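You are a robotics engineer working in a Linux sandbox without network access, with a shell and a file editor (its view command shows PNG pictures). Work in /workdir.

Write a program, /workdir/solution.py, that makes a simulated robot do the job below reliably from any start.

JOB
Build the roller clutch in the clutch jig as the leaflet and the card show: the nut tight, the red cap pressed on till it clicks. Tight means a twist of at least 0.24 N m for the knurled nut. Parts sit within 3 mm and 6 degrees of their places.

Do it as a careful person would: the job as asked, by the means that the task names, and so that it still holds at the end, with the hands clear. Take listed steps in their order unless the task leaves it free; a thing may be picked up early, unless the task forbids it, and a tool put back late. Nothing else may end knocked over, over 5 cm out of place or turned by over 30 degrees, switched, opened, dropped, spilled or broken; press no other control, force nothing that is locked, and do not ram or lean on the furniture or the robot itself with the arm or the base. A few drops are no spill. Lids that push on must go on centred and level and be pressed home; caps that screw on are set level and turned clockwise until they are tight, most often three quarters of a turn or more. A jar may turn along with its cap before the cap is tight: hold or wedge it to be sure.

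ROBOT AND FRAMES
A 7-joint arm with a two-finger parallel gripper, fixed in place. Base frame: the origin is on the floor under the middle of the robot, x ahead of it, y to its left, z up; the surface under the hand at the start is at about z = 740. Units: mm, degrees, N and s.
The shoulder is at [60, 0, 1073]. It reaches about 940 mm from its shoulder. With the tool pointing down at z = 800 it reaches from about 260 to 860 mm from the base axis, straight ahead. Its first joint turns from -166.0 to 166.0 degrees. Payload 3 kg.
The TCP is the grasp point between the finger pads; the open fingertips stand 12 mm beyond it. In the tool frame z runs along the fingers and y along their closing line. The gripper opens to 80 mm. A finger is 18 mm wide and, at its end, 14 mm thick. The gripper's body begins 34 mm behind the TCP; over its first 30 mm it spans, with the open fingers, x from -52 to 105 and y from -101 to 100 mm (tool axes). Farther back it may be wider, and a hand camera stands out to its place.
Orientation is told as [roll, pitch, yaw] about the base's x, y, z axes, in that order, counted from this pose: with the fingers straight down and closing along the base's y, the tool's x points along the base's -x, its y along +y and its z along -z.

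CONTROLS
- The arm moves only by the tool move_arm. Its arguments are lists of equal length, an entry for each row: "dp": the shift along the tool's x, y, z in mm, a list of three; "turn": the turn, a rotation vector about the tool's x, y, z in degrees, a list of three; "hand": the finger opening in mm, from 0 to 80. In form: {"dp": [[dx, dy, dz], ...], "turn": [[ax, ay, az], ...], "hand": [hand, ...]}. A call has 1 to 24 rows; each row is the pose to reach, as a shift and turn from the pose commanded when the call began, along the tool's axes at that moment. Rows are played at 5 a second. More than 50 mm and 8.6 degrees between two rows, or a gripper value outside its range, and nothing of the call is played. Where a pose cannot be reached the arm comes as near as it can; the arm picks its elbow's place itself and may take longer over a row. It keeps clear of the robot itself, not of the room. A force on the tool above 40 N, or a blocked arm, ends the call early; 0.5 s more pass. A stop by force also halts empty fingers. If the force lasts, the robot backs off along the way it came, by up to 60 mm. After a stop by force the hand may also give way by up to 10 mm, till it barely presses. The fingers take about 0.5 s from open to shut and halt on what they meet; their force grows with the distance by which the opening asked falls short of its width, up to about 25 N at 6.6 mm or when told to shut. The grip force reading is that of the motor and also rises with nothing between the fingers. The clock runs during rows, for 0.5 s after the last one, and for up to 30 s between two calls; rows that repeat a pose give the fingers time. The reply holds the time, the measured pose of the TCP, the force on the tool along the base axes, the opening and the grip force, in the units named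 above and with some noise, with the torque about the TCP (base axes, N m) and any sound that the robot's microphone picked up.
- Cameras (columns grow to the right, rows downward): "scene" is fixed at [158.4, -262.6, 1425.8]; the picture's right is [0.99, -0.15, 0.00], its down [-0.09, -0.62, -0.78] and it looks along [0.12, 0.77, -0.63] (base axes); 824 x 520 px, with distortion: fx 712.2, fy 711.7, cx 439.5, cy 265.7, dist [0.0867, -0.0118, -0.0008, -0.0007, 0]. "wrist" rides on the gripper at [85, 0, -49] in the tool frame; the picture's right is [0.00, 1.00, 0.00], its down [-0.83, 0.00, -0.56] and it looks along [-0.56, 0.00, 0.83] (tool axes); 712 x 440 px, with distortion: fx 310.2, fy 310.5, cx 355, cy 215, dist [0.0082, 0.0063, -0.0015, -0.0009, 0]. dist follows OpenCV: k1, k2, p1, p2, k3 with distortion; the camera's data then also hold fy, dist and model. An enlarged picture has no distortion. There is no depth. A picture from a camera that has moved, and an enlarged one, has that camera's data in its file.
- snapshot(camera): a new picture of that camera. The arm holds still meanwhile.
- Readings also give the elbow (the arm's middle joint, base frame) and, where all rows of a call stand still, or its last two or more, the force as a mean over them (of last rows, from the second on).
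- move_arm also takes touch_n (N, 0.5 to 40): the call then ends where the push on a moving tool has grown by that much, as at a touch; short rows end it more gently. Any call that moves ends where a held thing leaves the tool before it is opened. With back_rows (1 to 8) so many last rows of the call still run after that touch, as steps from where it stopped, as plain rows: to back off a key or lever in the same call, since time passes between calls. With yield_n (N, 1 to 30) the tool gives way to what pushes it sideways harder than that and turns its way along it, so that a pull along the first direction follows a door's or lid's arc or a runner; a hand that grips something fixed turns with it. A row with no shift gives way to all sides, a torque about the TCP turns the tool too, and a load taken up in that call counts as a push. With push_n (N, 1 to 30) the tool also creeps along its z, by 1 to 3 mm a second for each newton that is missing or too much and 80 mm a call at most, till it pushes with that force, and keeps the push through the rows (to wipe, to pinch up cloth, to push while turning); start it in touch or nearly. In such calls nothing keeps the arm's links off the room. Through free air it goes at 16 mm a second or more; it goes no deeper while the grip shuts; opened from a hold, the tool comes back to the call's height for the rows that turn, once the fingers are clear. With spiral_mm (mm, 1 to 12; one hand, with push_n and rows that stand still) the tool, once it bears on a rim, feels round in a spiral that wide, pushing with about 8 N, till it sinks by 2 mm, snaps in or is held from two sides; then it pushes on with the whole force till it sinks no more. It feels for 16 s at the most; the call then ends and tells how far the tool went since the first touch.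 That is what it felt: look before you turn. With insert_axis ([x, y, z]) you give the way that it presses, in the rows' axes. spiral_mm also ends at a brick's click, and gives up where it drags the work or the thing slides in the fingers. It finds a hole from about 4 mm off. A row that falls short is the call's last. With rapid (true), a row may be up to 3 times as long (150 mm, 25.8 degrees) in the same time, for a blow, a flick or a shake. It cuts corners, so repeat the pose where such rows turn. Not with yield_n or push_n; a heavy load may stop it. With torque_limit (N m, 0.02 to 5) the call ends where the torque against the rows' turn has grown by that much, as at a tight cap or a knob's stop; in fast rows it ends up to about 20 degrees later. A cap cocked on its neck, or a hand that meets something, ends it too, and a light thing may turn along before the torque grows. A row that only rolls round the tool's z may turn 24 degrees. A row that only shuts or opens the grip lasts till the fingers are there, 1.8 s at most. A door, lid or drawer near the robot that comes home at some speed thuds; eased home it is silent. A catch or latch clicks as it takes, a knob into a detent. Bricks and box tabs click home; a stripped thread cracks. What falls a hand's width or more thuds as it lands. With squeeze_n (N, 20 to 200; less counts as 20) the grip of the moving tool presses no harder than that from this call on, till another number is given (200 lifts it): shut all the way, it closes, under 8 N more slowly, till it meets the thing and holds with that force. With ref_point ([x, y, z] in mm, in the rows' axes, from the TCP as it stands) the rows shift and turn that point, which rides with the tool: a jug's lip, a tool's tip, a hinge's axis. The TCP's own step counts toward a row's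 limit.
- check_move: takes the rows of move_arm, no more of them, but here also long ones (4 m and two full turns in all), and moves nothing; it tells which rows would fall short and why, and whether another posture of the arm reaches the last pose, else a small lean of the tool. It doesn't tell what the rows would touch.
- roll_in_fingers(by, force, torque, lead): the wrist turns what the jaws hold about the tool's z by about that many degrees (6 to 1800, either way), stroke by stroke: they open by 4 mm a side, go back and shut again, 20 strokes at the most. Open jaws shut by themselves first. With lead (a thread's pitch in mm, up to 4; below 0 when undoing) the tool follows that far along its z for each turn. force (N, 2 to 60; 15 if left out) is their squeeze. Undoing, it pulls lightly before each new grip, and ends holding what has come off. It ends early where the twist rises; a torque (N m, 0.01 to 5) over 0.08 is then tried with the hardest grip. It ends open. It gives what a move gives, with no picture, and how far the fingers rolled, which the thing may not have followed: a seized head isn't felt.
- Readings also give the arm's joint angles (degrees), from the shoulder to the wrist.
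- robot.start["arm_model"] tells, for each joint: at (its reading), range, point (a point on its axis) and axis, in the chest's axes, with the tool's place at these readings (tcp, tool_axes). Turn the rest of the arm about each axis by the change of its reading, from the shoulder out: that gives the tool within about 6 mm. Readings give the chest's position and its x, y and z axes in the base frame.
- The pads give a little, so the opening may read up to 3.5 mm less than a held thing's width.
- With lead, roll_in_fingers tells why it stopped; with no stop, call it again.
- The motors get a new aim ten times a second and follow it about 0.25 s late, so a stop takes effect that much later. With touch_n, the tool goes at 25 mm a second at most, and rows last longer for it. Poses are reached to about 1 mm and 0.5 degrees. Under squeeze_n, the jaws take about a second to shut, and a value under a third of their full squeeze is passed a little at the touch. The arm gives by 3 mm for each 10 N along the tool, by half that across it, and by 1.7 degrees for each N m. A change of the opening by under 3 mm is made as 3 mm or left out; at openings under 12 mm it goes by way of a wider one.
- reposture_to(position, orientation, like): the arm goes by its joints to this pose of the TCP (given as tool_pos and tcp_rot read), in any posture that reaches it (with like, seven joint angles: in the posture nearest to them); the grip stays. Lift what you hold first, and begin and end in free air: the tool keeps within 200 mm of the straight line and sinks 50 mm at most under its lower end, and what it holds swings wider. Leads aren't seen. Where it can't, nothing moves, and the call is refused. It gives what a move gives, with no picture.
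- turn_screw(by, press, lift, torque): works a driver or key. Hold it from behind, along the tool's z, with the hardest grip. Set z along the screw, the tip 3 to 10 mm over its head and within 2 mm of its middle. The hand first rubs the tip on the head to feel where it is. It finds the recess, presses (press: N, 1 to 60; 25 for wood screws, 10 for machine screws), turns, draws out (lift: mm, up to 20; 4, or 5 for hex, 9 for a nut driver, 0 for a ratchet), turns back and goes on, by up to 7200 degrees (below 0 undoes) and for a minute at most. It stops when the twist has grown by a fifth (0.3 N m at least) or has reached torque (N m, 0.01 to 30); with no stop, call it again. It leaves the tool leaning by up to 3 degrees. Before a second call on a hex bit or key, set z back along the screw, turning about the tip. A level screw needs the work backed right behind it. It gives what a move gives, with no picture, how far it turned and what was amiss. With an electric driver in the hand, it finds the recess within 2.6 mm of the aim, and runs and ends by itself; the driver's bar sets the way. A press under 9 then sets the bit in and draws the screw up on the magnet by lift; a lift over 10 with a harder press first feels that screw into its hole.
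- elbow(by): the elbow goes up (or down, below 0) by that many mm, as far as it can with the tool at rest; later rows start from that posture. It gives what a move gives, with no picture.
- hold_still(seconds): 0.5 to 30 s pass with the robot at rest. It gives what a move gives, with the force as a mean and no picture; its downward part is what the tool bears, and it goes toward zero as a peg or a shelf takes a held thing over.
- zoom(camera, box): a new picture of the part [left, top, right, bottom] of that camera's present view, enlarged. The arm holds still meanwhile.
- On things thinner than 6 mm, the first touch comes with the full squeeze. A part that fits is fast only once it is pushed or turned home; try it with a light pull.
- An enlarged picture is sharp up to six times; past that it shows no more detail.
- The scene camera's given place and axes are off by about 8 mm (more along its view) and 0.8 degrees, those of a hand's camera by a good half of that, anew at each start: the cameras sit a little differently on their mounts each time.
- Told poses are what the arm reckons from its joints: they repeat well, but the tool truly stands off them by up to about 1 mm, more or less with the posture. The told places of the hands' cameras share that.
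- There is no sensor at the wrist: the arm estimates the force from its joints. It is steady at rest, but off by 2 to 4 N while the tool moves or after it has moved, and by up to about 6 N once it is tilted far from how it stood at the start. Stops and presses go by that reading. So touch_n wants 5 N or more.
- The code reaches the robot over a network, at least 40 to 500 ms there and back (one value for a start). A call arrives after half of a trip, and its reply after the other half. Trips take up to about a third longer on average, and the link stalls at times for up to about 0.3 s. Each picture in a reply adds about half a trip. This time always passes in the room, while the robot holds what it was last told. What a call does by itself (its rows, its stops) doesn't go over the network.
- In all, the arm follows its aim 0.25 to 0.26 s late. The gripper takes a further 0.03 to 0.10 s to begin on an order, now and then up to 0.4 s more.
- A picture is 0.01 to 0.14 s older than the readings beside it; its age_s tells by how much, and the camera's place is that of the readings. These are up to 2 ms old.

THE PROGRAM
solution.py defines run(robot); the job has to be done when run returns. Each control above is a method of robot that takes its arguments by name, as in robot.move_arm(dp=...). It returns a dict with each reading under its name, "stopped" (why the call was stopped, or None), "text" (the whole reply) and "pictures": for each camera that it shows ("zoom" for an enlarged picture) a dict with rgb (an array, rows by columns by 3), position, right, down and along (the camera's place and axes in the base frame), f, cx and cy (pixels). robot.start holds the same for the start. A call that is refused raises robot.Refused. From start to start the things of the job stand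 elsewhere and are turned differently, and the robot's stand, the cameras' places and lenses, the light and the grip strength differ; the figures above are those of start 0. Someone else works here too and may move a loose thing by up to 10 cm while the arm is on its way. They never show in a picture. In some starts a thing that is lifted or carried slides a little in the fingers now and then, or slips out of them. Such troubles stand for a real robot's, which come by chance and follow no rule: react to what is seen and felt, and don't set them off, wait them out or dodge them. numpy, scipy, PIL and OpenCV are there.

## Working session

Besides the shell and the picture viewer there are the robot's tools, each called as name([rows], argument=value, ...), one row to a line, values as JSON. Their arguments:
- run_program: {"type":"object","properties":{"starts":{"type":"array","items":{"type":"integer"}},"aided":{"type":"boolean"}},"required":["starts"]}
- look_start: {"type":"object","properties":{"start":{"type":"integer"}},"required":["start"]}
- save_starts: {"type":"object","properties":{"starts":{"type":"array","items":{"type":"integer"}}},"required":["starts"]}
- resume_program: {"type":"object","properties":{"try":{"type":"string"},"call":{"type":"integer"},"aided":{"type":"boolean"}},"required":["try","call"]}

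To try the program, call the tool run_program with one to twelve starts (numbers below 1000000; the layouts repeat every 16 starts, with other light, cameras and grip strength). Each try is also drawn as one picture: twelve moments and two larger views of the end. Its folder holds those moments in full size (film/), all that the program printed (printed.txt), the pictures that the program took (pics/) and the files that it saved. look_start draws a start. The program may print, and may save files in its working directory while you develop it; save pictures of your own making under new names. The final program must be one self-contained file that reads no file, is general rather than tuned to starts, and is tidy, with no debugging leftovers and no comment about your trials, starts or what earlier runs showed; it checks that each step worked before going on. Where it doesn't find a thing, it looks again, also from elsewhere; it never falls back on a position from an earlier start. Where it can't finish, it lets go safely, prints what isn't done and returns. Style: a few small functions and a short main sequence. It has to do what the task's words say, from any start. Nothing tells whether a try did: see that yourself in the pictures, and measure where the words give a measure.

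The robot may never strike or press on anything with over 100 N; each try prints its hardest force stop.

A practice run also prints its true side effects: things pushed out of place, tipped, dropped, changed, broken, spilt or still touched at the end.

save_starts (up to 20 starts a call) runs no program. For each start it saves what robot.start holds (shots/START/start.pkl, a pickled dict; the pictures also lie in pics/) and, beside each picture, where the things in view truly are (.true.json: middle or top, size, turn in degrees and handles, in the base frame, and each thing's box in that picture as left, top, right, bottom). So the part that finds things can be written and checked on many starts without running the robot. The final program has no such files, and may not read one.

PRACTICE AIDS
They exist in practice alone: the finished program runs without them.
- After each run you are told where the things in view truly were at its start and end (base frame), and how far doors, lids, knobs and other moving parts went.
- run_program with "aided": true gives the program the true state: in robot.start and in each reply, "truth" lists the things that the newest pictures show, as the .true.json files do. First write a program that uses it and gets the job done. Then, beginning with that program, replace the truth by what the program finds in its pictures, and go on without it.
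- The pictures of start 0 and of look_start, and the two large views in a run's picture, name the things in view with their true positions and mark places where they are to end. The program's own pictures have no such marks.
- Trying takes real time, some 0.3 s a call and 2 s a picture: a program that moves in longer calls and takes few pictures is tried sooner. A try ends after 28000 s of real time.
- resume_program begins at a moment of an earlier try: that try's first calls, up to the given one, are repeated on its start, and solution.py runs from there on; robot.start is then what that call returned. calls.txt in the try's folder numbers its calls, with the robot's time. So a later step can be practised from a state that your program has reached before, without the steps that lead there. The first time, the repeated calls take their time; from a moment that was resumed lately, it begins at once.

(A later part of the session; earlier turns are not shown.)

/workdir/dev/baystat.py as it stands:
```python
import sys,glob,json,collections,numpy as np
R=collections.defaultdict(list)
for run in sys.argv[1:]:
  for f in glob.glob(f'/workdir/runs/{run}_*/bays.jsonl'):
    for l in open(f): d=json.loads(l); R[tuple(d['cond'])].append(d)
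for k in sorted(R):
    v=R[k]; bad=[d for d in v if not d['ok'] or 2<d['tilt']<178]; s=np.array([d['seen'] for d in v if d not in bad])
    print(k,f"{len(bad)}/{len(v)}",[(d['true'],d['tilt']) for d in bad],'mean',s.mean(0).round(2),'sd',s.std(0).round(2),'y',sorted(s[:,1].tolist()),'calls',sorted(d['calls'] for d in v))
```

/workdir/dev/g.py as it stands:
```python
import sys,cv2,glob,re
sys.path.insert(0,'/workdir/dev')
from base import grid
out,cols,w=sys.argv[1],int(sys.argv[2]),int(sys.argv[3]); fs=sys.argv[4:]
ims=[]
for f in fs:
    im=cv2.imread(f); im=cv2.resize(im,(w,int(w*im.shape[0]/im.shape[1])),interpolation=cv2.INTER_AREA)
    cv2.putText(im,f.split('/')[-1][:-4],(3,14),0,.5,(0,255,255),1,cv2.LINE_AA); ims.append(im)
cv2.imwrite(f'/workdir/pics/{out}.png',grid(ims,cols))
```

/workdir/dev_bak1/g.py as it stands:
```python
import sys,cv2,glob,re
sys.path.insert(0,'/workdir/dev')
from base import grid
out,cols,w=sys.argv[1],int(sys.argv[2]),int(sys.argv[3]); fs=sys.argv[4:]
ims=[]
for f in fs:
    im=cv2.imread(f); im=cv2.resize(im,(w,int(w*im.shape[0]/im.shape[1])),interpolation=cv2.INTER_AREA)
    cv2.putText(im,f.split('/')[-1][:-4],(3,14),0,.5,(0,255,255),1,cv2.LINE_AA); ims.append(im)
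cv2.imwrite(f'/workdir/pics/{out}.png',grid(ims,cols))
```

```bash
cd /workdir; python3 dev/baystat.py 038 039; cat runs/039_start12/log.txt | tail -80 | cut -c1-220
```

```text
(-4, 8.0) 4/12 [([27.4, -5.7], 90), ([27.0, -7.5], 90), ([26.6, -8.3], 79), ([26.8, -6.9], 96)] mean [27.52  8.26] sd [0.44 0.29] y [7.9, 8.0, 8.1, 8.2, 8.3, 8.3, 8.4, 8.9] calls [17, 17, 17, 18, 18, 18, 18, 18, 18, 18, 18, 19]
(2, 8.7) 0/12 [] mean [27.82  8.38] sd [0.46 0.38] y [7.8, 8.0, 8.0, 8.1, 8.2, 8.3, 8.5, 8.5, 8.5, 8.7, 8.8, 9.2] calls [17, 17, 17, 17, 17, 17, 18, 18, 18, 18, 18, 20]
(4, 8.9) 0/12 [] mean [27.78  9.28] sd [0.47 0.45] y [8.4, 8.7, 9.0, 9.0, 9.1, 9.2, 9.3, 9.6, 9.7, 9.8, 9.8, 9.8] calls [17, 18, 18, 18, 18, 18, 18, 18, 18, 18, 19, 21]
(7, 9.1) 0/12 [] mean [27.57  9.33] sd [0.42 0.64] y [7.9, 8.4, 8.5, 9.4, 9.6, 9.6, 9.6, 9.7, 9.7, 9.8, 9.8, 9.9] calls [17, 17, 17, 17, 17, 17, 17, 18, 18, 18, 18, 20]
  #102 check_move {'n': 9, 'd': [46.8, 0.0, 64.9], 'h': 80.0} would fall short: row 4, 5, 6, 7, 8, 9 (row 4: the arm is stretched; short by 4.0 mm and 6.0 degrees; no clear posture reaches the last pose from here; it doe
  #103 check_move {'n': 9, 'd': [46.8, 0.0, 64.9], 'h': 80.0} would fall short: row 5, 6, 7, 8, 9 (row 5: the arm is stretched; short by 7.0 mm and 9.0 degrees; no clear posture reaches the last pose from here; it does w
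  #104 check_move {'n': 9, 'd': [46.8, 0.0, 64.9], 'h': 80.0} would fall short: row 6, 7, 8, 9 (row 6: the arm is stretched; short by 5.0 mm and 2.0 degrees; no clear posture reaches the last pose from here; it does with
  #105 check_move {'n': 9, 'd': [46.8, 0.0, 64.9], 'h': 80.0} would fall short: row 6, 7, 8, 9 (row 6: the arm is stretched; short by 10.0 mm and 8.0 degrees; no clear posture reaches the last pose from here; it does wit
  #106 check_move {'n': 9, 'd': [46.8, 0.0, 64.9], 'h': 80.0} would fall short: row 7, 8, 9 (row 7: the arm is stretched; short by 11.0 mm and 3.0 degrees; no clear posture reaches the last pose from here; it does with t
  #107 check_move {'n': 9, 'd': [46.8, 0.0, 64.9], 'h': 80.0} would fall short: row 3, 4, 5, 6, 7, 8, 9 (row 3: the arm is stretched; short by 11.0 mm and 35.0 degrees; no clear posture reaches the last pose from here; i
  #108 check_move {'n': 9, 'd': [46.8, 0.0, 64.9], 'h': 80.0} would fall short: row 7, 8, 9 (row 7: the arm is stretched; short by 9.0 mm and 8.0 degrees; no clear posture reaches the last pose from here)
  #109 t148.5 move_a {'n': 6, 'd': [97.1, 0.0, -218.0], 'h': 80.0} -> [353.8, 725.4, 1149.2] [0.1, 24.0, -144.5] F [1.8, -0.8, -0.9] Tz 0.13 op 79.6 0.1 j3 6.6  
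  #110 t153.2 move_a {'n': 20, 'd': [-219.9, 153.6, -98.0], 'h': 80.0} -> [247.3, 461.0, 1150.0] [-0.1, 23.7, 92.5] F [1.0, 0.4, 1.5] Tz -0.02 op 79.6 0.0 j3 -2.8  
  #111 t155.1 move_a {'n': 6, 'd': [47.5, 23.7, 21.1], 'h': 80.0} -> [226.1, 407.7, 1149.8] [0.2, 23.9, 68.0] F [1.8, 2.0, 1.6] Tz 0.14 op 79.6 0.0 j3 -3.8  {'mean force': [1.52, 1.61, 1.42]}
  #112 t156.3 repost {'position': [226.1, 407.7, 1149.8], 'orientation': [0.2, 23.9, 68.0], 'like': [67.8998097502432, 0, 0, 150, 0, 30, 0]} -> [226.0, 407.7, 1149.7] [0.2, 23.9, 68.1] F [1.8, 2.0, 1.6] Tz 0.14 op 79.6 0
  #113 check_move {'n': 9, 'd': [-479.1, -38.5, 92.2], 'h': 80.0} would fall short: row 6, 7, 8, 9 (row 6: the arm is stretched; short by 13.0 mm and 2.0 degrees; no clear posture reaches the last pose from here; it does
  #114 check_move {'n': 9, 'd': [-479.1, -38.5, 92.2], 'h': 80.0} would fall short: row 7, 8, 9 (row 7: the arm is stretched; short by 51.0 mm and 12.0 degrees; no clear posture reaches the last pose from here; it does w
  #115 check_move {'n': 9, 'd': [-479.1, -38.5, 92.2], 'h': 80.0} would fall short: row 6, 7, 8, 9 (row 6: the arm is stretched; short by 21.0 mm and 2.0 degrees; no clear posture reaches the last pose from here; it does
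  #116 check_move {'n': 9, 'd': [-479.1, -38.5, 92.2], 'h': 80.0} would fall short: row 6, 7, 8, 9 (row 6: the arm is stretched; short by 23.0 mm and 1.0 degrees; no clear posture reaches the last pose from here; it does
  #117 check_move {'n': 9, 'd': [-479.1, -38.5, 92.2], 'h': 80.0} would fall short: row 7, 8, 9 (row 7: the arm is stretched; short by 27.0 mm and 12.0 degrees; no clear posture reaches the last pose from here; it does w
  #118 check_move {'n': 9, 'd': [-479.1, -38.5, 92.2], 'h': 80.0} would fall short: row 6, 7, 8, 9 (row 6: the arm is stretched; short by 21.0 mm and 2.0 degrees; no clear posture reaches the last pose from here)
  #119 check_move {'n': 9, 'd': [-479.1, -38.5, 92.2], 'h': 80.0} would fall short: row 6, 7, 8, 9 (row 6: the arm is stretched; short by 13.0 mm and 2.0 degrees; no clear posture reaches the last pose from here; it does
  #120 check_move {'n': 9, 'd': [-479.1, -38.5, 92.2], 'h': 80.0} would fall short: row 7, 8, 9 (row 7: the arm is stretched; short by 42.0 mm and 13.0 degrees; no clear posture reaches the last pose from here; it does w
  #121 check_move {'n': 9, 'd': [-479.1, -38.5, 92.2], 'h': 80.0} would fall short: row 7, 8, 9 (row 7: the arm is stretched; short by 52.0 mm and 12.0 degrees; no clear posture reaches the last pose from here; it does w
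  #122 check_move {'n': 9, 'd': [-479.1, -38.5, 92.2], 'h': 80.0} would fall short: row 7, 8, 9 (row 7: the arm is stretched; short by 33.0 mm and 12.0 degrees; no clear posture reaches the last pose from here; it does w
  #123 check_move {'n': 9, 'd': [-479.1, -38.5, 92.2], 'h': 80.0} would fall short: row 7, 8, 9 (row 7: the arm is stretched; short by 41.0 mm and 13.0 degrees; no clear posture reaches the last pose from here; it does w
  #124 check_move {'n': 9, 'd': [-479.1, -38.5, 92.2], 'h': 80.0} would fall short: row 7, 8, 9 (row 7: the arm is stretched; short by 45.0 mm and 289.0 degrees; no clear posture reaches the last pose from here)
  #125 t161.3 move_a {'n': 10, 'd': [0.3, 0.0, -0.2], 'h': 80.0} -> [226.0, 407.7, 1149.8] [0.2, 23.9, 68.1] F [1.6, 1.9, 1.6] Tz 0.15 op 79.6 0.0 j3 -3.8  {'mean force': [1.67, 1.96, 1.63]}
  #126 t162.2 repost {'position': [226.0, 407.7, 1149.8], 'orientation': [0.2, 23.9, 68.1], 'like': [67.84570808221811, 0, 0, 150, 0, 30, 0]} -> [226.0, 407.7, 1149.8] [0.2, 23.9, 68.1] F [1.6, 2.2, 1.7] Tz 0.15 op 79.6 
EVENT OutOfReach a place is out of reach
  #127 check_move {'n': 9, 'd': [-379.6, 54.4, 92.6], 'h': 80.0} every row is in reach
EASIEST [290.69 715.41 911.46] twist 115 lean 24 room [ 50.    90.91 175.98] strain 2.3 cost 18.0
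  #128 t167.2 move_a {'n': 20, 'd': [-347.5, 54.7, 20.0], 'h': 80.0} -> [290.6, 715.8, 990.9] [-0.2, 24.1, -172.4] F [0.4, 0.0, 0.0] Tz 0.04 op 79.6 0.0 j3 14.1  
  #129 t168.4 move_a {'n': 3, 'd': [-32.3, -0.0, 72.5], 'h': 80.0} -> [291.1, 715.1, 911.1] [-0.1, 24.0, -172.4] F [0.4, -0.4, -0.2] Tz -0.05 op 79.6 0.0 j3 10.3  
  #130 zoom {'camera': 'wrist', 'box': [136, 2, 573, 272]} 
  #131 check_move {'n': 9, 'd': [46.7, -0.1, 64.7], 'h': 80.0} would fall short: row 3, 4, 5, 7, 8, 9 (row 3: the arm is stretched; short by 2.0 mm and 3.0 degrees; another posture of the arm reaches the last pose)
  #132 check_move {'n': 9, 'd': [46.7, -0.1, 64.7], 'h': 80.0} would fall short: row 8, 9 (row 8: joint 7 at its end (1 is at the shoulder); short by 2.0 mm and 63.0 degrees; another posture of the arm reaches the last p
  #133 check_move {'n': 9, 'd': [46.7, -0.1, 64.7], 'h': 80.0} every row is in reach
EASIEST [359.23 724.51 871.16] twist -30 lean 0 room [ 50.    59.46 129.33] strain 21.5 cost 9.0
  #134 t174.2 move_a {'n': 20, 'd': [49.9, -0.1, 22.2], 'h': 80.0} -> [344.8, 722.6, 912.1] [-0.1, 5.0, 68.7] F [1.7, -0.2, -0.3] Tz 0.02 op 79.6 0.0 j3 4.9  
  #135 t176.3 move_a {'n': 7, 'd': [-10.4, -12.5, 39.4], 'h': 80.0} -> [358.8, 724.1, 871.3] [-0.3, 0.2, 37.5] F [1.5, -0.3, 0.2] Tz -0.03 op 79.6 0.0 j3 0.7  
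  #136 zoom {'camera': 'wrist', 'box': [87, 4, 626, 338]} 
  #137 check_move {'n': 9, 'd': [-0.1, 0.0, 0.0], 'h': 80.0} every row is in reach
EASIEST [359.23 724.51 871.16] twist 90 lean 0 room [50.   16.12 81.72] strain 22.7 cost 0.0
  #138 t181.5 move_a {'n': 20, 'd': [-0.1, 0.0, -0.0], 'h': 80.0} -> [359.1, 724.5, 871.7] [-0.2, 0.1, 157.6] F [1.9, -0.5, 0.2] Tz 0.07 op 79.6 0.0 j3 19.6  {'mean force': [1.9, -0.29, 0.23]}
  #139 t182.8 move_a {'n': 3, 'd': [0.0, -0.0, 0.0], 'h': 80.0} -> [359.1, 724.5, 871.6] [-0.2, 0.1, 157.6] F [1.9, -0.5, 0.1] Tz 0.07 op 79.6 0.0 j3 19.6  {'mean force': [2.01, -0.48, 0.17]}
  #140 zoom {'camera': 'wrist', 'box': [86, 2, 626, 336]} 
FALLEN clutch drum [359.23 724.51 756.16] 55 [0.] cpu 6 (np.float64(0.75), 179)
LOCATE [403.7 751.5 756.5] tilt 179 s0.75 | T [403.0, 752.0, 755.0] y-121.0 t0 z[740.0, 770.0]
  #141 t190.6 move_a {'n': 7, 'd': [-0.0, -0.0, -278.8], 'h': 80.0} -> [358.7, 723.8, 1054.0] [-0.2, 0.1, 157.6] F [2.6, 0.2, 0.2] Tz 0.09 op 79.6 0.0 j3 18.5  {'out of reach, approached as far as the arm can': 'row 5 (r
  #142 t192.7 move_a {'n': 4, 'd': [0.0, 137.8, -56.5], 'h': 80.0} -> [306.4, 595.7, 1109.3] [0.1, -0.1, 157.6] F [1.6, -0.1, 0.4] Tz -0.13 op 79.6 0.2 j3 28.4  
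  #143 t196.9 move_a {'n': 18, 'd': [-0.3, 204.9, -40.2], 'h': 80.0} -> [227.6, 407.0, 1149.5] [0.1, 24.2, 67.5] F [2.8, 0.6, 1.4] Tz -0.03 op 79.6 0.0 j3 24.1  {'mean force': [2.3, 0.37, 1.26]}
  #144 t198.5 repost {'position': [227.6, 407.0, 1149.5], 'orientation': [0.1, 24.2, 67.5], 'like': [67.55876791644478, 0, 0, 150, 0, 30, 0]} -> [227.3, 406.7, 1149.5] [0.1, 24.2, 67.6] F [1.9, 0.7, 1.6] Tz 0.0 op 79.6 0
  #145 t201.8 move_a {'n': 10, 'd': [-0.0, 0.0, -0.6], 'h': 80.0} -> [227.7, 407.4, 1149.6] [0.1, 24.1, 67.6] F [2.0, 0.2, 1.7] Tz -0.01 op 79.6 0.1 j3 7.8  {'mean force': [2.01, 0.39, 1.76]}
  #146 t202.7 repost {'position': [227.7, 407.4, 1149.6], 'orientation': [0.1, 24.1, 67.6], 'like': [67.6397076414508, 0, 0, 150, 0, 30, 0]} -> [227.7, 407.4, 1149.7] [0.1, 24.1, 67.6] F [2.0, 0.3, 1.7] Tz -0.02 op 79.6 
  #147 t205.4 move_a {'n': 10, 'd': [0.6, -0.0, -0.0], 'h': 80.0} -> [227.2, 406.8, 1149.7] [0.1, 24.1, 67.6] F [1.6, 0.5, 1.4] Tz -0.02 op 79.6 0.0 j3 7.8  {'mean force': [1.54, 0.43, 1.34]}
  #148 t206.3 repost {'position': [227.2, 406.8, 1149.7], 'orientation': [0.1, 24.1, 67.6], 'like': [67.62623138153172, 0, 0, 150, 0, 30, 0]} -> [227.1, 406.8, 1149.7] [0.1, 24.1, 67.6] F [1.5, 0.3, 1.3] Tz -0.01 op 79.6
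EVENT OutOfReach a place is out of reach
Traceback (most recent call last):
  File "/workdir/dev/bayx.py", line 5, in run
    try: go(robot)
         ~~^^^^^^^
  File "/workdir/dev/bayx.py", line 10, in go
    for kind in C.SEQUENCE[:4]: C.build_in(b,kind)
                                ~~~~~~~~~~^^^^^^^^
  File "/workdir/dev/clutch.py", line 1275, in build_in
    seated, near = bring(bench, part)
                   ~~~~~^^^^^^^^^^^^^
  File "/workdir/dev/clutch.py", line 1259, in bring
    if not take(bench, part):
           ~~~~^^^^^^^^^^^^^
  File "/workdir/dev/watch.py", line 8, in g
    r=f(*a,**k); after(r,*a,**k); return r
  File "/workdir/dev/clutch.py", line 1101, in take
    arm, (hold, width) = bench.arm, best_hold(bench, part)
                                    ~~~~~~~~~^^^^^^^^^^^^^
  File "/workdir/dev/clutch.py", line 1069, in best_hold
    index = bench.easiest(tools, costs, np.array([hand_points(width + 12) for width in widths]))
  File "/workdir/dev/watch.py", line 8, in g
    r=f(*a,**k); after(r,*a,**k); return r
  File "/workdir/dev/clutch.py", line 1002, in easiest
    raise OutOfReach("a place is out of reach")
clutch.OutOfReach: a place is out of reach
```

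```bash
cd /workdir; grep -v check_move runs/039_start12/log.txt | sed -n '60,135p' | cut -c1-200; ls runs/039_start12 runs/039_start12/pics | head -80
```

```text
  #24 zoom {'camera': 'wrist', 'box': [273, 280, 391, 353]} 
      measure rubber spring [437.57 601.22 741.16] ypr [ 0.  0. -0.] s0.81
      measure steel roller [437.18 600.72 741.16] ypr [0. 0. 0.] s0.45
      measure knurled nut [440.2  605.32 741.16] ypr [0. 0. 0.] s0.20
      measure thread cap [438.19 603.03 741.16] ypr [0. 0. 0.] s0.28
IDENT [442.88 607.19 741.16] 8.8 rubber spring [437.57 601.22 741.16] ypr [ 0.  0. -0.] s0.81 | T [438.0, 601.0, 750.0] y-101.0 t0 z[740.0, 760.0]
  #25 zoom {'camera': 'wrist', 'box': [346, 164, 465, 237]} 
      measure bronze bush [258.8  502.71 741.16] ypr [0. 0. 0.] s0.11
      measure rubber spring [255.86 501.92 741.16] ypr [ 0.  0. -0.] s0.25
      measure steel roller [256.11 498.32 741.16] ypr [ 0. -0. -0.] s0.42
      measure knurled nut [254.68 503.25 741.16] ypr [ 0.  0. -0.] s0.21
      measure thread cap [255.63 499.51 741.16] ypr [-0.  0.  0.] s0.88
IDENT [254.88 501.19 741.16] 11.7 thread cap [255.63 499.51 741.16] ypr [-0.  0.  0.] s0.88 | T [256.0, 500.0, 747.0] y-96.0 t0 z[740.0, 753.0]
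  #26 zoom {'camera': 'wrist', 'box': [362, 274, 480, 348]} 
      measure rubber spring [315.94 658.79 741.16] ypr [-0.  0. -0.] s0.37
      measure steel roller [315.9  658.18 741.16] ypr [-0. -0.  0.] s0.71
      measure thread cap [316.25 661.31 741.16] ypr [ 0. -0. -0.] s0.35
IDENT [316.88 669.19 741.16] 5.4 steel roller [315.9  658.18 741.16] ypr [-0. -0.  0.] s0.71 | T [317.0, 659.0, 750.0] y27.0 t0 z[740.0, 760.0]
  #27 zoom {'camera': 'wrist', 'box': [236, 153, 355, 226]} 
      measure rubber spring [384.21 406.93 741.16] ypr [ 0. -0. -0.] s0.79
      measure steel roller [384.   406.92 741.16] ypr [ 0. -0. -0.] s0.46
      measure knurled nut [385.52 407.09 741.16] ypr [0. 0. 0.] s0.24
      measure thread cap [388.03 406.25 741.16] ypr [-0. -0.  0.] s0.30
IDENT [386.88 407.19 741.16] 8.1 rubber spring [384.21 406.93 741.16] ypr [ 0. -0. -0.] s0.79 | T [384.0, 407.0, 750.0] y171.0 t0 z[740.0, 760.0]
  #28 zoom {'camera': 'wrist', 'box': [192, 226, 310, 300]} 
      measure rubber spring [497.71 468.04 741.16] ypr [ 0. -0.  0.] s0.75
      measure steel roller [497.15 467.87 741.16] ypr [ 0. -0. -0.] s0.44
      measure knurled nut [500.9  469.05 741.16] ypr [-0. -0. -0.] s0.17
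      measure thread cap [498.94 469.27 741.16] ypr [ 0. -0. -0.] s0.29
IDENT [504.88 469.19 741.16] 9.0 rubber spring [497.71 468.04 741.16] ypr [ 0. -0.  0.] s0.75 | T [498.0, 467.0, 750.0] y67.0 t0 z[740.0, 760.0]
  #29 zoom {'camera': 'wrist', 'box': [291, 323, 410, 396]} 
      measure rubber spring [448.26 677.57 741.16] ypr [-0.  0.  0.] s0.36
      measure steel roller [447.92 676.93 741.16] ypr [0. 0. 0.] s0.74
      measure thread cap [449.89 680.18 741.16] ypr [ 0.  0. -0.] s0.39
IDENT [454.88 687.19 741.16] 5.1 steel roller [447.92 676.93 741.16] ypr [0. 0. 0.] s0.74 | T [449.0, 677.0, 750.0] y-159.0 t0 z[740.0, 760.0]
  #30 zoom {'camera': 'wrist', 'box': [180, 269, 313, 352]} 
      measure clutch shaft [540.14 522.77 741.16] ypr [-7.06  0.    0.  ] s0.18
      measure bronze bush [555.34 528.53 741.16] ypr [ 0.  0. -0.] s0.21
      measure clutch drum [546.15 518.45 741.16] ypr [ 0.  0. -0.] s0.23
      measure cam star [544.66 518.41 741.16] ypr [-1.99 -0.   -0.  ] s0.17
      measure cam star [545.89 522.17 741.16] ypr [25.24  0.    0.  ] s0.15
      measure clutch cover [557.21 525.96 741.16] ypr [-0. -0.  0.] s0.82
      measure knurled nut [557.8  526.24 741.16] ypr [ 0.  0. -0.] s0.30
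IDENT [552.88 531.19 741.16] 25.8 clutch cover [557.21 525.96 741.16] ypr [-0. -0.  0.] s0.82 | T [558.0, 525.0, 746.0] y20.0 t0 z[740.0, 753.0]
  #31 zoom {'camera': 'wrist', 'box': [354, 323, 480, 400]} 
      measure clutch drum [357.84 724.75 741.16] ypr [-0. -0.  0.] s0.76
      measure cam star [350.37 725.4  741.16] ypr [-43.13  -0.     0.  ] s0.09
      measure cam star [364.65 725.91 741.16] ypr [37.79  0.   -0.  ] s0.15
      measure clutch cover [358.76 744.31 741.16] ypr [0. 0. 0.] s0.13
IDENT [362.88 745.19 741.16] 44.0 clutch drum [357.84 724.75 741.16] ypr [-0. -0.  0.] s0.76 | T [359.0, 725.0, 755.0] y-129.0 t0 z[740.0, 770.0]
  #32 zoom {'camera': 'wrist', 'box': [314, 88, 462, 180]} 
      measure clutch shaft [235.76 406.74 741.16] ypr [-19.81  -0.     0.  ] s0.79
      measure bronze bush [231.82 408.22 741.16] ypr [ 0. -0. -0.] s0.29
      measure cam star [233.93 406.29 741.16] ypr [-18.51   0.     0.  ] s0.15
      measure cam star [234.74 405.8  741.16] ypr [-12.89  -0.    -0.  ] s0.15
      measure clutch cover [225.68 406.83 741.16] ypr [-0. -0. -0.] s0.24
      measure knurled nut [224.89 407.54 741.16] ypr [ 0. -0. -0.] s0.35
IDENT [232.88 405.19 741.16] 22.0 clutch shaft [235.76 406.74 741.16] ypr [-19.81  -0.     0.  ] s0.79 | T [235.0, 407.0, 780.0] y-110.0 t0 z[740.0, 821.0]
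  #33 zoom {'camera': 'wrist', 'box': [212, 95, 359, 186]} 
      measure clutch shaft [360.22 350.48 741.16] ypr [-35.14   0.    -0.  ] s0.18
      measure bronze bush [360.81 344.98 741.16] ypr [-0. -0. -0.] s0.25
      measure knurled nut [360.89 343.28 741.16] ypr [ 0. -0.  0.] s0.80
      measure thread cap [358.17 345.57 741.16] ypr [-0.  0.  0.] s0.24
IDENT [362.88 341.19 741.16] 16.5 knurled nut [360.89 343.28 741.16] ypr [ 0. -0.  0.] s0.80 | T [361.0, 343.0, 745.0] y-152.0 t0 z[740.0, 751.0]
  #34 zoom {'camera': 'wrist', 'box': [442, 185, 581, 271]} 
      measure clutch shaft [142.19 607.29 741.16] ypr [46.18 -0.   -0.  ] s0.14
      measure bronze bush [129.69 617.7  741.16] ypr [ 0. -0. -0.] s0.15
      measure cam star [139.73 613.83 741.16] ypr [-46.48  -0.     0.  ] s0.70
      measure cam star [139.4  613.53 741.16] ypr [-46.74  -0.     0.  ] s0.37
      measure clutch cover [132.98 615.97 741.16] ypr [-0.  0.  0.] s0.12
      measure knurled nut [128.94 617.52 741.16] ypr [-0. -0.  0.] s0.19
IDENT [136.88 617.19 741.16] 20.7 cam star [139.73 613.83 741.16] ypr [-46.48  -0.     0.  ] s0.70 | T [140.0, 614.0, 750.0] y-137.0 t0 z[740.0, 759.0]
  #35 zoom {'camera': 'wrist', 'box': [458, 306, 585, 384]} 
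      measure clutch drum [205.27 792.62 741.16] ypr [0. 0. 0.] s0.00
IDENT [202.88 803.19 741.16] 54.8 None
  #36 zoom {'camera': 'wrist', 'box': [157, 50, 275, 124]} 
runs/039_start12:
bays.jsonl
calls.txt
film
film.png
log.txt
o_0054_hand.png
o_0060_built.png
o_0072_hand.png
o_0078_built.png
o_0084_nosight.png
o_0140_loc0.png
o_0140_loc1.png
o_0140_loc2.png
o_map.png
pics
printed.txt
solution.py

runs/039_start12/pics:
000_scene.json
000_scene.png
000_wrist.json
000_wrist.png
004_wrist.json
004_wrist.png
005_zoom.json
005_zoom.png
007_zoom.json
007_zoom.png
010_zoom.json
010_zoom.png
013_zoom.json
013_zoom.png
018_zoom.json
018_zoom.png
021_zoom.json
021_zoom.png
024_zoom.json
024_zoom.png
028_wrist.json
028_wrist.png
029_zoom.json
029_zoom.png
030_zoom.json
030_zoom.png
031_zoom.json
031_zoom.png
032_zoom.json
032_zoom.png
033_zoom.json
033_zoom.png
034_zoom.json
034_zoom.png
035_zoom.json
035_zoom.png
036_zoom.json
036_zoom.png
037_zoom.json
037_zoom.png
039_zoom.json
039_zoom.png
040_zoom.json
040_zoom.png
041_zoom.json
041_zoom.png
042_zoom.json
042_zoom.png
044_zoom.json
044_zoom.png
045_zoom.json
045_zoom.png
046_zoom.json
046_zoom.png
049_wrist.json
049_wrist.png
051_wrist.json
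051_wrist.png
054_wrist.json
054_wrist.png
```

```bash
cd /workdir; grep -v "check_move\|measure\|IDENT" runs/039_start12/log.txt | awk '/#7[89] /{p=1} p' | head -50 | cut -c1-230; python3 dev/g.py a 2 600 runs/039_start12/o_0084_nosight.png runs/039_start12/o_0140_loc0.png runs/039_start12/o_0140_loc1.png runs/039_start12/o_0140_loc2.png
```

```text
  #78 zoom {'camera': 'wrist', 'box': [199, 48, 510, 241]} 
REVIEW clutch jig [372.69 548.9  741.66] ypr [-44.79  -0.     0.  ] s0.00
INSPECT True bronze bush [-0.09 -0.07 29.07] ypr [90.13  0.    0.  ] s0.79 | T [373.0, 549.0, 774.0] y121.0 t0 z[770.0, 779.0]
EASIEST [323.8  705.1  766.66] twist 51 lean 0 room [21.71 52.35 76.15] strain 1.0 cost 0.0
  #80 t122.6 move_a {'n': 20, 'd': [-76.5, 144.6, 90.4], 'h': 80.0} -> [323.6, 705.1, 841.6] [0.0, -0.2, 120.0] F [1.2, -1.4, 0.2] Tz 0.0 op 79.6 0.1 j3 -2.2  
  #81 t123.5 move_a {'n': 1, 'd': [-0.0, 0.0, 0.0], 'h': 80.0} -> [323.6, 705.1, 841.7] [0.0, -0.2, 119.9] F [1.2, -1.2, 0.3] Tz 0.0 op 79.6 0.1 j3 -2.2  {'mean force': [1.15, -1.25, 0.26]}
  #82 zoom {'camera': 'wrist', 'box': [114, 91, 446, 297]} 
SIGHT True clutch drum [359.23 724.51 741.16] ypr [-0. -0.  0.] s0.76 | T [359.0, 725.0, 755.0] y-129.0 t0 z[740.0, 770.0]
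  #83 t125.3 move_a {'n': 3, 'd': [0.9, -1.1, 57.0], 'h': 19.0} -> [325.0, 704.9, 784.5] [0.0, -0.1, 120.0] F [1.7, -0.3, 1.3] Tz 0.09 op 18.8 0.1 j3 -1.6  
  #84 zoom {'camera': 'wrist', 'box': [37, 143, 463, 405]} 
SIGHT False clutch drum [359.23 724.51 741.16] ypr [-0. -0.  0.] s0.76 | T [403.0, 752.0, 755.0] y-121.0 t0 z[740.0, 770.0]
TAKE False clutch drum [359.23 724.51 741.16] ypr [-0. -0.  0.] s0.76 held None
  #85 t128.1 move_a {'n': 8, 'd': [-0.0, -0.0, -325.4], 'h': 80.0} -> [325.1, 704.5, 1110.3] [-0.3, 0.1, 119.9] F [1.1, -0.7, -0.8] Tz 0.05 op 79.6 0.0 j3 -1.3  
  #86 t130.8 move_a {'n': 10, 'd': [84.6, 70.7, -0.0], 'h': 80.0} -> [306.4, 595.9, 1109.7] [0.1, 23.9, 67.5] F [1.8, 0.9, 0.3] Tz 0.04 op 79.6 0.0 j3 -12.0  {'mean force': [1.58, 0.68, 0.58]}
  #87 snapshot {'camera': 'wrist'} 
  #88 zoom {'camera': 'wrist', 'box': [268, 278, 398, 358]} 
  #89 zoom {'camera': 'wrist', 'box': [458, 306, 585, 385]} 
  #90 zoom {'camera': 'wrist', 'box': [584, 153, 703, 226]} 
  #91 zoom {'camera': 'wrist', 'box': [593, 164, 712, 238]} 
  #92 zoom {'camera': 'wrist', 'box': [593, 177, 712, 250]} 
EASIEST [354.49 725.17 911.46] twist 147 lean 24 room [ 50.    28.28 127.05] strain 2.9 cost 22.5
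  #94 t141.1 move_a {'n': 20, 'd': [-99.6, 3.7, -44.3], 'h': 80.0} -> [344.1, 697.9, 1109.8] [-0.2, 24.0, -175.3] F [1.0, -1.1, -0.2] Tz 0.07 op 79.6 0.1 j3 -0.7  
  #95 t144.0 move_a {'n': 11, 'd': [-69.6, -26.0, 186.3], 'h': 80.0} -> [354.1, 725.0, 910.7] [0.1, 24.1, -144.6] F [-0.2, -0.7, -1.0] Tz 0.11 op 79.6 0.0 j3 2.5  
  #96 zoom {'camera': 'wrist', 'box': [164, 19, 544, 254]} 
  #109 t148.5 move_a {'n': 6, 'd': [97.1, 0.0, -218.0], 'h': 80.0} -> [353.8, 725.4, 1149.2] [0.1, 24.0, -144.5] F [1.8, -0.8, -0.9] Tz 0.13 op 79.6 0.1 j3 6.6  
  #110 t153.2 move_a {'n': 20, 'd': [-219.9, 153.6, -98.0], 'h': 80.0} -> [247.3, 461.0, 1150.0] [-0.1, 23.7, 92.5] F [1.0, 0.4, 1.5] Tz -0.02 op 79.6 0.0 j3 -2.8  
  #111 t155.1 move_a {'n': 6, 'd': [47.5, 23.7, 21.1], 'h': 80.0} -> [226.1, 407.7, 1149.8] [0.2, 23.9, 68.0] F [1.8, 2.0, 1.6] Tz 0.14 op 79.6 0.0 j3 -3.8  {'mean force': [1.52, 1.61, 1.42]}
  #112 t156.3 repost {'position': [226.1, 407.7, 1149.8], 'orientation': [0.2, 23.9, 68.0], 'like': [67.8998097502432, 0, 0, 150, 0, 30, 0]} -> [226.0, 407.7, 1149.7] [0.2, 23.9, 68.1] F [1.8, 2.0, 1.6] Tz 0.14 op 79.6 0.0 j3 -3.8
  #125 t161.3 move_a {'n': 10, 'd': [0.3, 0.0, -0.2], 'h': 80.0} -> [226.0, 407.7, 1149.8] [0.2, 23.9, 68.1] F [1.6, 1.9, 1.6] Tz 0.15 op 79.6 0.0 j3 -3.8  {'mean force': [1.67, 1.96, 1.63]}
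  #126 t162.2 repost {'position': [226.0, 407.7, 1149.8], 'orientation': [0.2, 23.9, 68.1], 'like': [67.84570808221811, 0, 0, 150, 0, 30, 0]} -> [226.0, 407.7, 1149.8] [0.2, 23.9, 68.1] F [1.6, 2.2, 1.7] Tz 0.15 op 79.6 0.1 j3 -3.
EVENT OutOfReach a place is out of reach
EASIEST [290.69 715.41 911.46] twist 115 lean 24 room [ 50.    90.91 175.98] strain 2.3 cost 18.0
  #128 t167.2 move_a {'n': 20, 'd': [-347.5, 54.7, 20.0], 'h': 80.0} -> [290.6, 715.8, 990.9] [-0.2, 24.1, -172.4] F [0.4, 0.0, 0.0] Tz 0.04 op 79.6 0.0 j3 14.1  
  #129 t168.4 move_a {'n': 3, 'd': [-32.3, -0.0, 72.5], 'h': 80.0} -> [291.1, 715.1, 911.1] [-0.1, 24.0, -172.4] F [0.4, -0.4, -0.2] Tz -0.05 op 79.6 0.0 j3 10.3  
  #130 zoom {'camera': 'wrist', 'box': [136, 2, 573, 272]} 
EASIEST [359.23 724.51 871.16] twist -30 lean 0 room [ 50.    59.46 129.33] strain 21.5 cost 9.0
  #134 t174.2 move_a {'n': 20, 'd': [49.9, -0.1, 22.2], 'h': 80.0} -> [344.8, 722.6, 912.1] [-0.1, 5.0, 68.7] F [1.7, -0.2, -0.3] Tz 0.02 op 79.6 0.0 j3 4.9  
  #135 t176.3 move_a {'n': 7, 'd': [-10.4, -12.5, 39.4], 'h': 80.0} -> [358.8, 724.1, 871.3] [-0.3, 0.2, 37.5] F [1.5, -0.3, 0.2] Tz -0.03 op 79.6 0.0 j3 0.7  
  #136 zoom {'camera': 'wrist', 'box': [87, 4, 626, 338]} 
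EASIEST [359.23 724.51 871.16] twist 90 lean 0 room [50.   16.12 81.72] strain 22.7 cost 0.0
  #138 t181.5 move_a {'n': 20, 'd': [-0.1, 0.0, -0.0], 'h': 80.0} -> [359.1, 724.5, 871.7] [-0.2, 0.1, 157.6] F [1.9, -0.5, 0.2] Tz 0.07 op 79.6 0.0 j3 19.6  {'mean force': [1.9, -0.29, 0.23]}
  #139 t182.8 move_a {'n': 3, 'd': [0.0, -0.0, 0.0], 'h': 80.0} -> [359.1, 724.5, 871.6] [-0.2, 0.1, 157.6] F [1.9, -0.5, 0.1] Tz 0.07 op 79.6 0.0 j3 19.6  {'mean force': [2.01, -0.48, 0.17]}
  #140 zoom {'camera': 'wrist', 'box': [86, 2, 626, 336]} 
FALLEN clutch drum [359.23 724.51 756.16] 55 [0.] cpu 6 (np.float64(0.75), 179)
LOCATE [403.7 751.5 756.5] tilt 179 s0.75 | T [403.0, 752.0, 755.0] y-121.0 t0 z[740.0, 770.0]
  #141 t190.6 move_a {'n': 7, 'd': [-0.0, -0.0, -278.8], 'h': 80.0} -> [358.7, 723.8, 1054.0] [-0.2, 0.1, 157.6] F [2.6, 0.2, 0.2] Tz 0.09 op 79.6 0.0 j3 18.5  {'out of reach, approached as far as the arm can': 'row 5 (row 5: the 
  #142 t192.7 move_a {'n': 4, 'd': [0.0, 137.8, -56.5], 'h': 80.0} -> [306.4, 595.7, 1109.3] [0.1, -0.1, 157.6] F [1.6, -0.1, 0.4] Tz -0.13 op 79.6 0.2 j3 28.4  
  #143 t196.9 move_a {'n': 18, 'd': [-0.3, 204.9, -40.2], 'h': 80.0} -> [227.6, 407.0, 1149.5] [0.1, 24.2, 67.5] F [2.8, 0.6, 1.4] Tz -0.03 op 79.6 0.0 j3 24.1  {'mean force': [2.3, 0.37, 1.26]}
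  #144 t198.5 repost {'position': [227.6, 407.0, 1149.5], 'orientation': [0.1, 24.2, 67.5], 'like': [67.55876791644478, 0, 0, 150, 0, 30, 0]} -> [227.3, 406.7, 1149.5] [0.1, 24.2, 67.6] F [1.9, 0.7, 1.6] Tz 0.0 op 79.6 0.0 j3 7.7 
  #145 t201.8 move_a {'n': 10, 'd': [-0.0, 0.0, -0.6], 'h': 80.0} -> [227.7, 407.4, 1149.6] [0.1, 24.1, 67.6] F [2.0, 0.2, 1.7] Tz -0.01 op 79.6 0.1 j3 7.8  {'mean force': [2.01, 0.39, 1.76]}
```

View /workdir/pics/a.png

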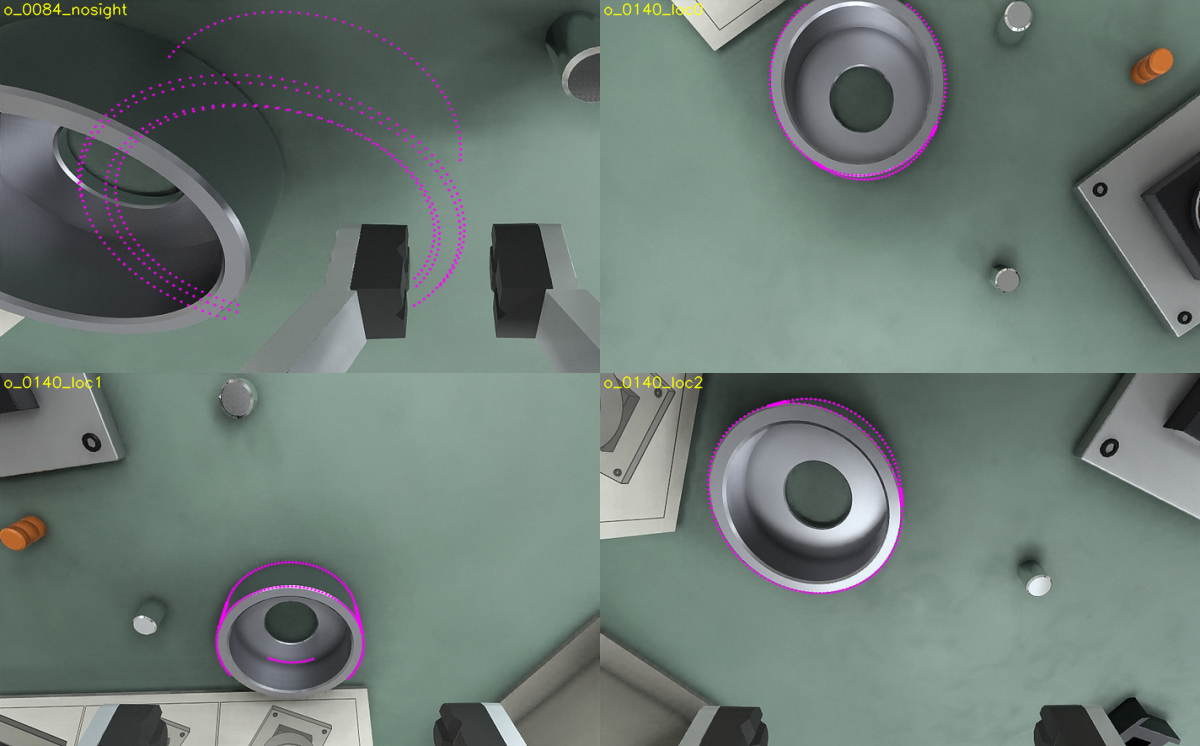

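```bash
cd /workdir; grep -v "check_move" runs/039_start12/log.txt | awk '/#87 /{p=1} p' | head -34 | cut -c1-200; ls runs/039_start12/pics | sed -n '90,140p' | grep png | tr '\n' ' '; cat dev/watch.py
```

```text
  #87 snapshot {'camera': 'wrist'} 
  #88 zoom {'camera': 'wrist', 'box': [268, 278, 398, 358]} 
      measure clutch drum [402.59 751.4  741.16] ypr [-0. -0.  0.] s0.73
      measure cam star [398.78 750.86 741.16] ypr [40.  0.  0.] s0.14
      measure cam star [398.15 752.59 741.16] ypr [43.12  0.   -0.  ] s0.14
      measure clutch cover [403.65 753.39 741.16] ypr [ 0.  0. -0.] s0.19
IDENT [410.88 765.19 741.16] 44.0 steel roller [403.41 243.31 741.16] ypr [ 0. -0. -0.] s0.82 | T [403.0, 243.0, 750.0] y81.0 t0 z[740.0, 760.0]
  #89 zoom {'camera': 'wrist', 'box': [458, 306, 585, 385]} 
      measure clutch drum [152.56 917.03 741.16] ypr [0. 0. 0.] s0.00
IDENT [148.88 927.19 741.16] 54.6 None
  #90 zoom {'camera': 'wrist', 'box': [584, 153, 703, 226]} 
      measure rubber spring [-70.85 753.35 741.16] ypr [-0. -0.  0.] s0.18
      measure steel roller [-67.97 750.78 741.16] ypr [-0.  0. -0.] s0.17
      measure thread cap [-74.47 752.2  741.16] ypr [ 0. -0.  0.] s0.12
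IDENT [-87.12 753.19 741.16] 7.3 None
  #91 zoom {'camera': 'wrist', 'box': [593, 164, 712, 238]} 
      measure rubber spring [-102.95  785.72  741.16] ypr [0. 0. 0.] s0.16
      measure steel roller [-100.89  772.27  741.16] ypr [-0.  0.  0.] s0.17
      measure thread cap [-105.01  785.7   741.16] ypr [-0.  0.  0.] s0.14
IDENT [-121.12  785.19  741.16] 7.1 None
  #92 zoom {'camera': 'wrist', 'box': [593, 177, 712, 250]} 
      measure rubber spring [-146.04  801.66  741.16] ypr [ 0. -0. -0.] s0.14
      measure steel roller [-132.16  814.33  741.16] ypr [-0. -0.  0.] s0.16
      measure thread cap [-148.49  807.06  741.16] ypr [-0.  0.  0.] s0.14
IDENT [-153.12  819.19  741.16] 7.0 None
EASIEST [354.49 725.17 911.46] twist 147 lean 24 room [ 50.    28.28 127.05] strain 2.9 cost 22.5
  #94 t141.1 move_a {'n': 20, 'd': [-99.6, 3.7, -44.3], 'h': 80.0} -> [344.1, 697.9, 1109.8] [-0.2, 24.0, -175.3] F [1.0, -1.1, -0.2] Tz 0.07 op 79.6 0.1 j3 -0.7  
  #95 t144.0 move_a {'n': 11, 'd': [-69.6, -26.0, 186.3], 'h': 80.0} -> [354.1, 725.0, 910.7] [0.1, 24.1, -144.6] F [-0.2, -0.7, -1.0] Tz 0.11 op 79.6 0.0 j3 2.5  
  #96 zoom {'camera': 'wrist', 'box': [164, 19, 544, 254]} 
  #109 t148.5 move_a {'n': 6, 'd': [97.1, 0.0, -218.0], 'h': 80.0} -> [353.8, 725.4, 1149.2] [0.1, 24.0, -144.5] F [1.8, -0.8, -0.9] Tz 0.13 op 79.6 0.1 j3 6.6  
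  #110 t153.2 move_a {'n': 20, 'd': [-219.9, 153.6, -98.0], 'h': 80.0} -> [247.3, 461.0, 1150.0] [-0.1, 23.7, 92.5] F [1.0, 0.4, 1.5] Tz -0.02 op 79.6 0.0 j3 -2.8  
  #111 t155.1 move_a {'n': 6, 'd': [47.5, 23.7, 21.1], 'h': 80.0} -> [226.1, 407.7, 1149.8] [0.2, 23.9, 68.0] F [1.8, 2.0, 1.6] Tz 0.14 op 79.6 0.0 j3 -3.8  {'mean force': [1.52, 1.61, 1.42]}
  #112 t156.3 repost {'position': [226.1, 407.7, 1149.8], 'orientation': [0.2, 23.9, 68.0], 'like': [67.8998097502432, 0, 0, 150, 0, 30, 0]} -> [226.0, 407.7, 1149.7] [0.2, 23.9, 68.1] F [1.8, 2.0, 1.
  #125 t161.3 move_a {'n': 10, 'd': [0.3, 0.0, -0.2], 'h': 80.0} -> [226.0, 407.7, 1149.8] [0.2, 23.9, 68.1] F [1.6, 1.9, 1.6] Tz 0.15 op 79.6 0.0 j3 -3.8  {'mean force': [1.67, 1.96, 1.63]}
110_zoom.png 111_zoom.png 112_zoom.png 113_zoom.png 118_zoom.png 155_zoom.png 162_zoom.png 166_zoom.png """dev wrapper: runs clutch.run with logging hooks"""
from harness import *
import clutch as C, traceback
from mech import overlay, show
def hook(owner,name,after):
    f=getattr(owner,name)
    def g(*a,**k):
        r=f(*a,**k); after(r,*a,**k); return r
    setattr(owner,name,g)
S={}
def truth_near(p):
    T=[t for t in (S['spy'].truth or []) if t['name']==p.kind.name]
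    if not T: return ''
    t=min(T,key=lambda t:np.linalg.norm(np.array(t['centre'])-p.point())); return f" | T {t['centre']} y{t['yaw']} t{t['tilt']} z{t['foot_top_z']}"
def tag(n): return f"o_{S['spy'].n:04d}_{n}"
def keep(r,*a,**k): S['pic']=r
hook(C.Arm,'picture',keep)
def m(r,pic,guess,*a,**k): S['last']=r; log('      measure',show(r))
hook(C,'measure',m)
def ident(r,b,point,radius,sought=None):
    new=b.loose and b.loose[-1] is not S.get('lastloose')
    if new: S['lastloose']=b.loose[-1]
    log('IDENT',point,round(radius,1),show(b.loose[-1])+truth_near(b.loose[-1]) if new else None)
hook(C.Bench,'identify',ident)
def survey(r,b):
    S['bench']=b; log('SURVEY',[p.kind.name.split()[-1] for p in b.loose],'missing',[k.name for k in C.KINDS if b.missing(k)])
    im=np.dstack([np.clip(128+b.elbow_room*2,0,255),b.free*120,(b.elbow_room>0)*100]).astype(np.uint8)
    for p in b.others(): cv2.circle(im,tuple(b.plan.cell(p.point())[::-1].astype(int).tolist()),int(p.kind.radius/2),(255,255,255),1)
    cv2.imwrite('o_map.png',im[::-1,::-1])
hook(C.Bench,'survey',survey)
hook(C.Bench,'__init__',lambda r,b,*a: S.update(bench=b))
hook(C,'find_jig',lambda r,arm: log('JIG',r and show(r),arm.mount))
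def easiest(r,b,frames,costs,points):
    f=frames[r]; log('EASIEST',f[:3,3],'twist',round(C.twist_of(f)),'lean',round(np.degrees(np.arcsin(f[2,0]))),'room',np.array(b.room([f],points[r] if points.ndim==3 else points)).ravel(),'strain',round(C.strain(f),1),'cost',round(costs[r],1))
hook(C.Bench,'easiest',easiest)
def sight(r,b,part,span):
    log('SIGHT',r is not None,show(part)+truth_near(part))
    if r is None: overlay(S['pic'],[part],tag('nosight'))
hook(C,'sight',sight)
hook(C,'take',lambda r,b,part: log('TAKE',r,show(part),'held',b.arm.held and show(b.arm.held)))
CASES=[]
def case(what,**k):
    p=S['pic']; q={a:b for a,b in p.shot.items() if a!='rgb'}; q['png']=cv2.imencode('.png',p.rgb)[1]
    CASES.append(dict(what=what,n=S['spy'].n,pic=q,mount=S['bench'].arm.mount,frame=p.fingers.frame,opening=p.fingers.opening,truth=S['spy'].truth,**k))
PK=lambda p:([C.JIG,*C.KINDS].index(p.kind) if p.kind in [C.JIG,*C.KINDS] else -1,p.frame.copy())
_ch=C.check_hold
def check_hold(arm):
    before=arm.held.frame.copy(); r=_ch(arm); w=C.Part(arm.held.kind,arm.frame@arm.held.frame)
    log('INHAND',r,show(arm.held,before)+truth_near(w)); overlay(S['pic'],[w],tag('hand')); case('hand',held=(PK(arm.held)[0],before)); return r
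C.check_hold=check_hold
hook(C.Arm,'unwind',lambda r,a: S['spy'].n>CHAOS.get('calls',9999) and 1/0)
hook(C,'set_down',lambda r,b: log('SETDOWN',r))
def pack(p):
    q={a:b for a,b in p.shot.items() if a!='rgb'}; q['png']=cv2.imencode('.png',p.rgb)[1]; return dict(pic=q,mount=S['bench'].arm.mount,frame=p.fingers.frame,opening=p.fingers.opening)
_fa=C.fallen
def fallen(pictures,kinds,point,span,heights,known,possible):
    t=time.process_time(); r=_fa(pictures,kinds,point,span,heights,known,possible); b=S['bench']; S['views']=pictures
    CASES.append(dict(what='fallen',n=S['spy'].n,views=[pack(p) for p in pictures],kinds=[PK(C.Part(k,np.eye(4)))[0] for k in kinds],point=point,span=span,heights=heights,stack=[PK(p) for p in b.stack],loose=[PK(p) for p in b.loose],truth=S['spy'].truth))
    log('FALLEN',kinds[0].name,point,round(span),heights,'cpu %.0f'%(time.process_time()-t),r and (round(r.score,2),round(r.tilt))); return r
C.fallen=fallen
_lo=C.Bench.locate
def locate(b,kind,point,span):
    S['views']=[]; r=_lo(b,kind,point,span); new=[r] if r else []
    log('LOCATE',*[f"{np.round(p.point(),1)} tilt {p.tilt:.0f} s{p.score:.2f}"+truth_near(p) for p in new])
    for i,p in enumerate(S['views']): overlay(p,new,tag(f'loc{i}'))
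    return r
C.Bench.locate=locate
_lw=C.lower
def lower(arm,goal,beyond):
    if arm.held.kind.name.split()[-1] in CHAOS.get('always',{}): CHAOS.setdefault('off',{})[arm.held.kind.name.split()[-1]]=CHAOS['always'][arm.held.kind.name.split()[-1]]
    off=CHAOS.get('off',{}).pop(arm.held.kind.name.split()[-1],0)
    if off:
        a=S['rng'].uniform(0,6.3); d=off*np.array([np.cos(a),np.sin(a),0]); goal=C.shifted(goal,d); arm.move(C.shifted(arm.aim,d),rest=1); log('CHAOS off',d)
    return _lw(arm,goal,beyond)
C.lower=lower
CHAOS=dict(p=0,lean=0,kinds=None,frac=(.15,1),last=None)
_tr=C.Bench.travel
def travel(b,goal,hand=None):
    a=b.arm; rng=S['rng']; key=len(b.stack)
    if a.held and key not in S['done'] and a.held.kind.name.split()[-1] in (CHAOS['kinds'] or [a.held.kind.name.split()[-1]]):
        S['done'].add(key)
        if rng.random()<CHAOS.get(a.held.kind.name.split()[-1],CHAOS['p']):
            pts=np.vstack([C.hand_points(0),C.carried(a.held.frame,a.held.kind.edges[::4,:3])]); path=b.route(goal,pts); k=max(2,min(int(round(rng.uniform(*CHAOS['frac'])*8)),8))
            lean=C.pose(pitch=-35*(a.held.kind.neck!=() and rng.random()<CHAOS['lean']))
            log('CHAOS',a.held.kind.name,k); print('chaos',a.held.kind.name.split()[-1],k,end='; ')
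            a.move(*path[:k-1],path[k-1]@lean,step=25); a.held=None
            a.move(path[k]@lean,step=25,hand=a.width+10); a.grip(0); raise C.Dropped('(on purpose)')
    return _tr(b,goal,hand)
C.Bench.travel=travel
_tn=C.tighten_nut
def tighten(b):
    if CHAOS['last']: raise C.Unfinished('(end of practice)')
    _tn(b)
C.tighten_nut=tighten
def review(r,b,pic,hiding=()):
    log('REVIEW',show(b.stack[0]))
hook(C,'review',review)
hook(C,'best_attitude',lambda r,b,h: log('RELEASE',round(C.yaw_of(r))))
hook(C,'lower',lambda r,arm,goal,beyond: log('LOWER',r,'off',arm.frame[:3,3]-goal[:3,3]))
def inspect(r,b,new):
    log('INSPECT',r,show(new,b.stack[0].frame)+truth_near(new)); overlay(S['pic'],b.stack[1:]+[new]*(not r),tag('built')); case('built',stack=[PK(p) for p in b.stack],new=PK(new),ok=r)
hook(C,'inspect',inspect)
def dropped(self,*a):
    Exception.__init__(self,*a); log('EVENT',type(self).__name__,*a); 'purpose' in a[0] or 'a place' in a[0] or print('event:',*a)
C.Unfinished.__init__=dropped
def run(robot):
    S['rng']=np.random.default_rng(int(time.time()*1000)%100000); S['done']=set(); S['spy']=spy=Spy(robot); t=time.time()
    try: C.run(spy)
    except C.Unfinished as e: print('UNFINISHED',e); log('UNFINISHED',e)
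    except Exception: log(traceback.format_exc()); print(traceback.format_exc()[-150:])
    pickle.dump(CASES,open('cases.pkl','wb'))
    log('WALL',round(time.time()-t),{k:round(v) for k,v in spy.wall.items()})
```

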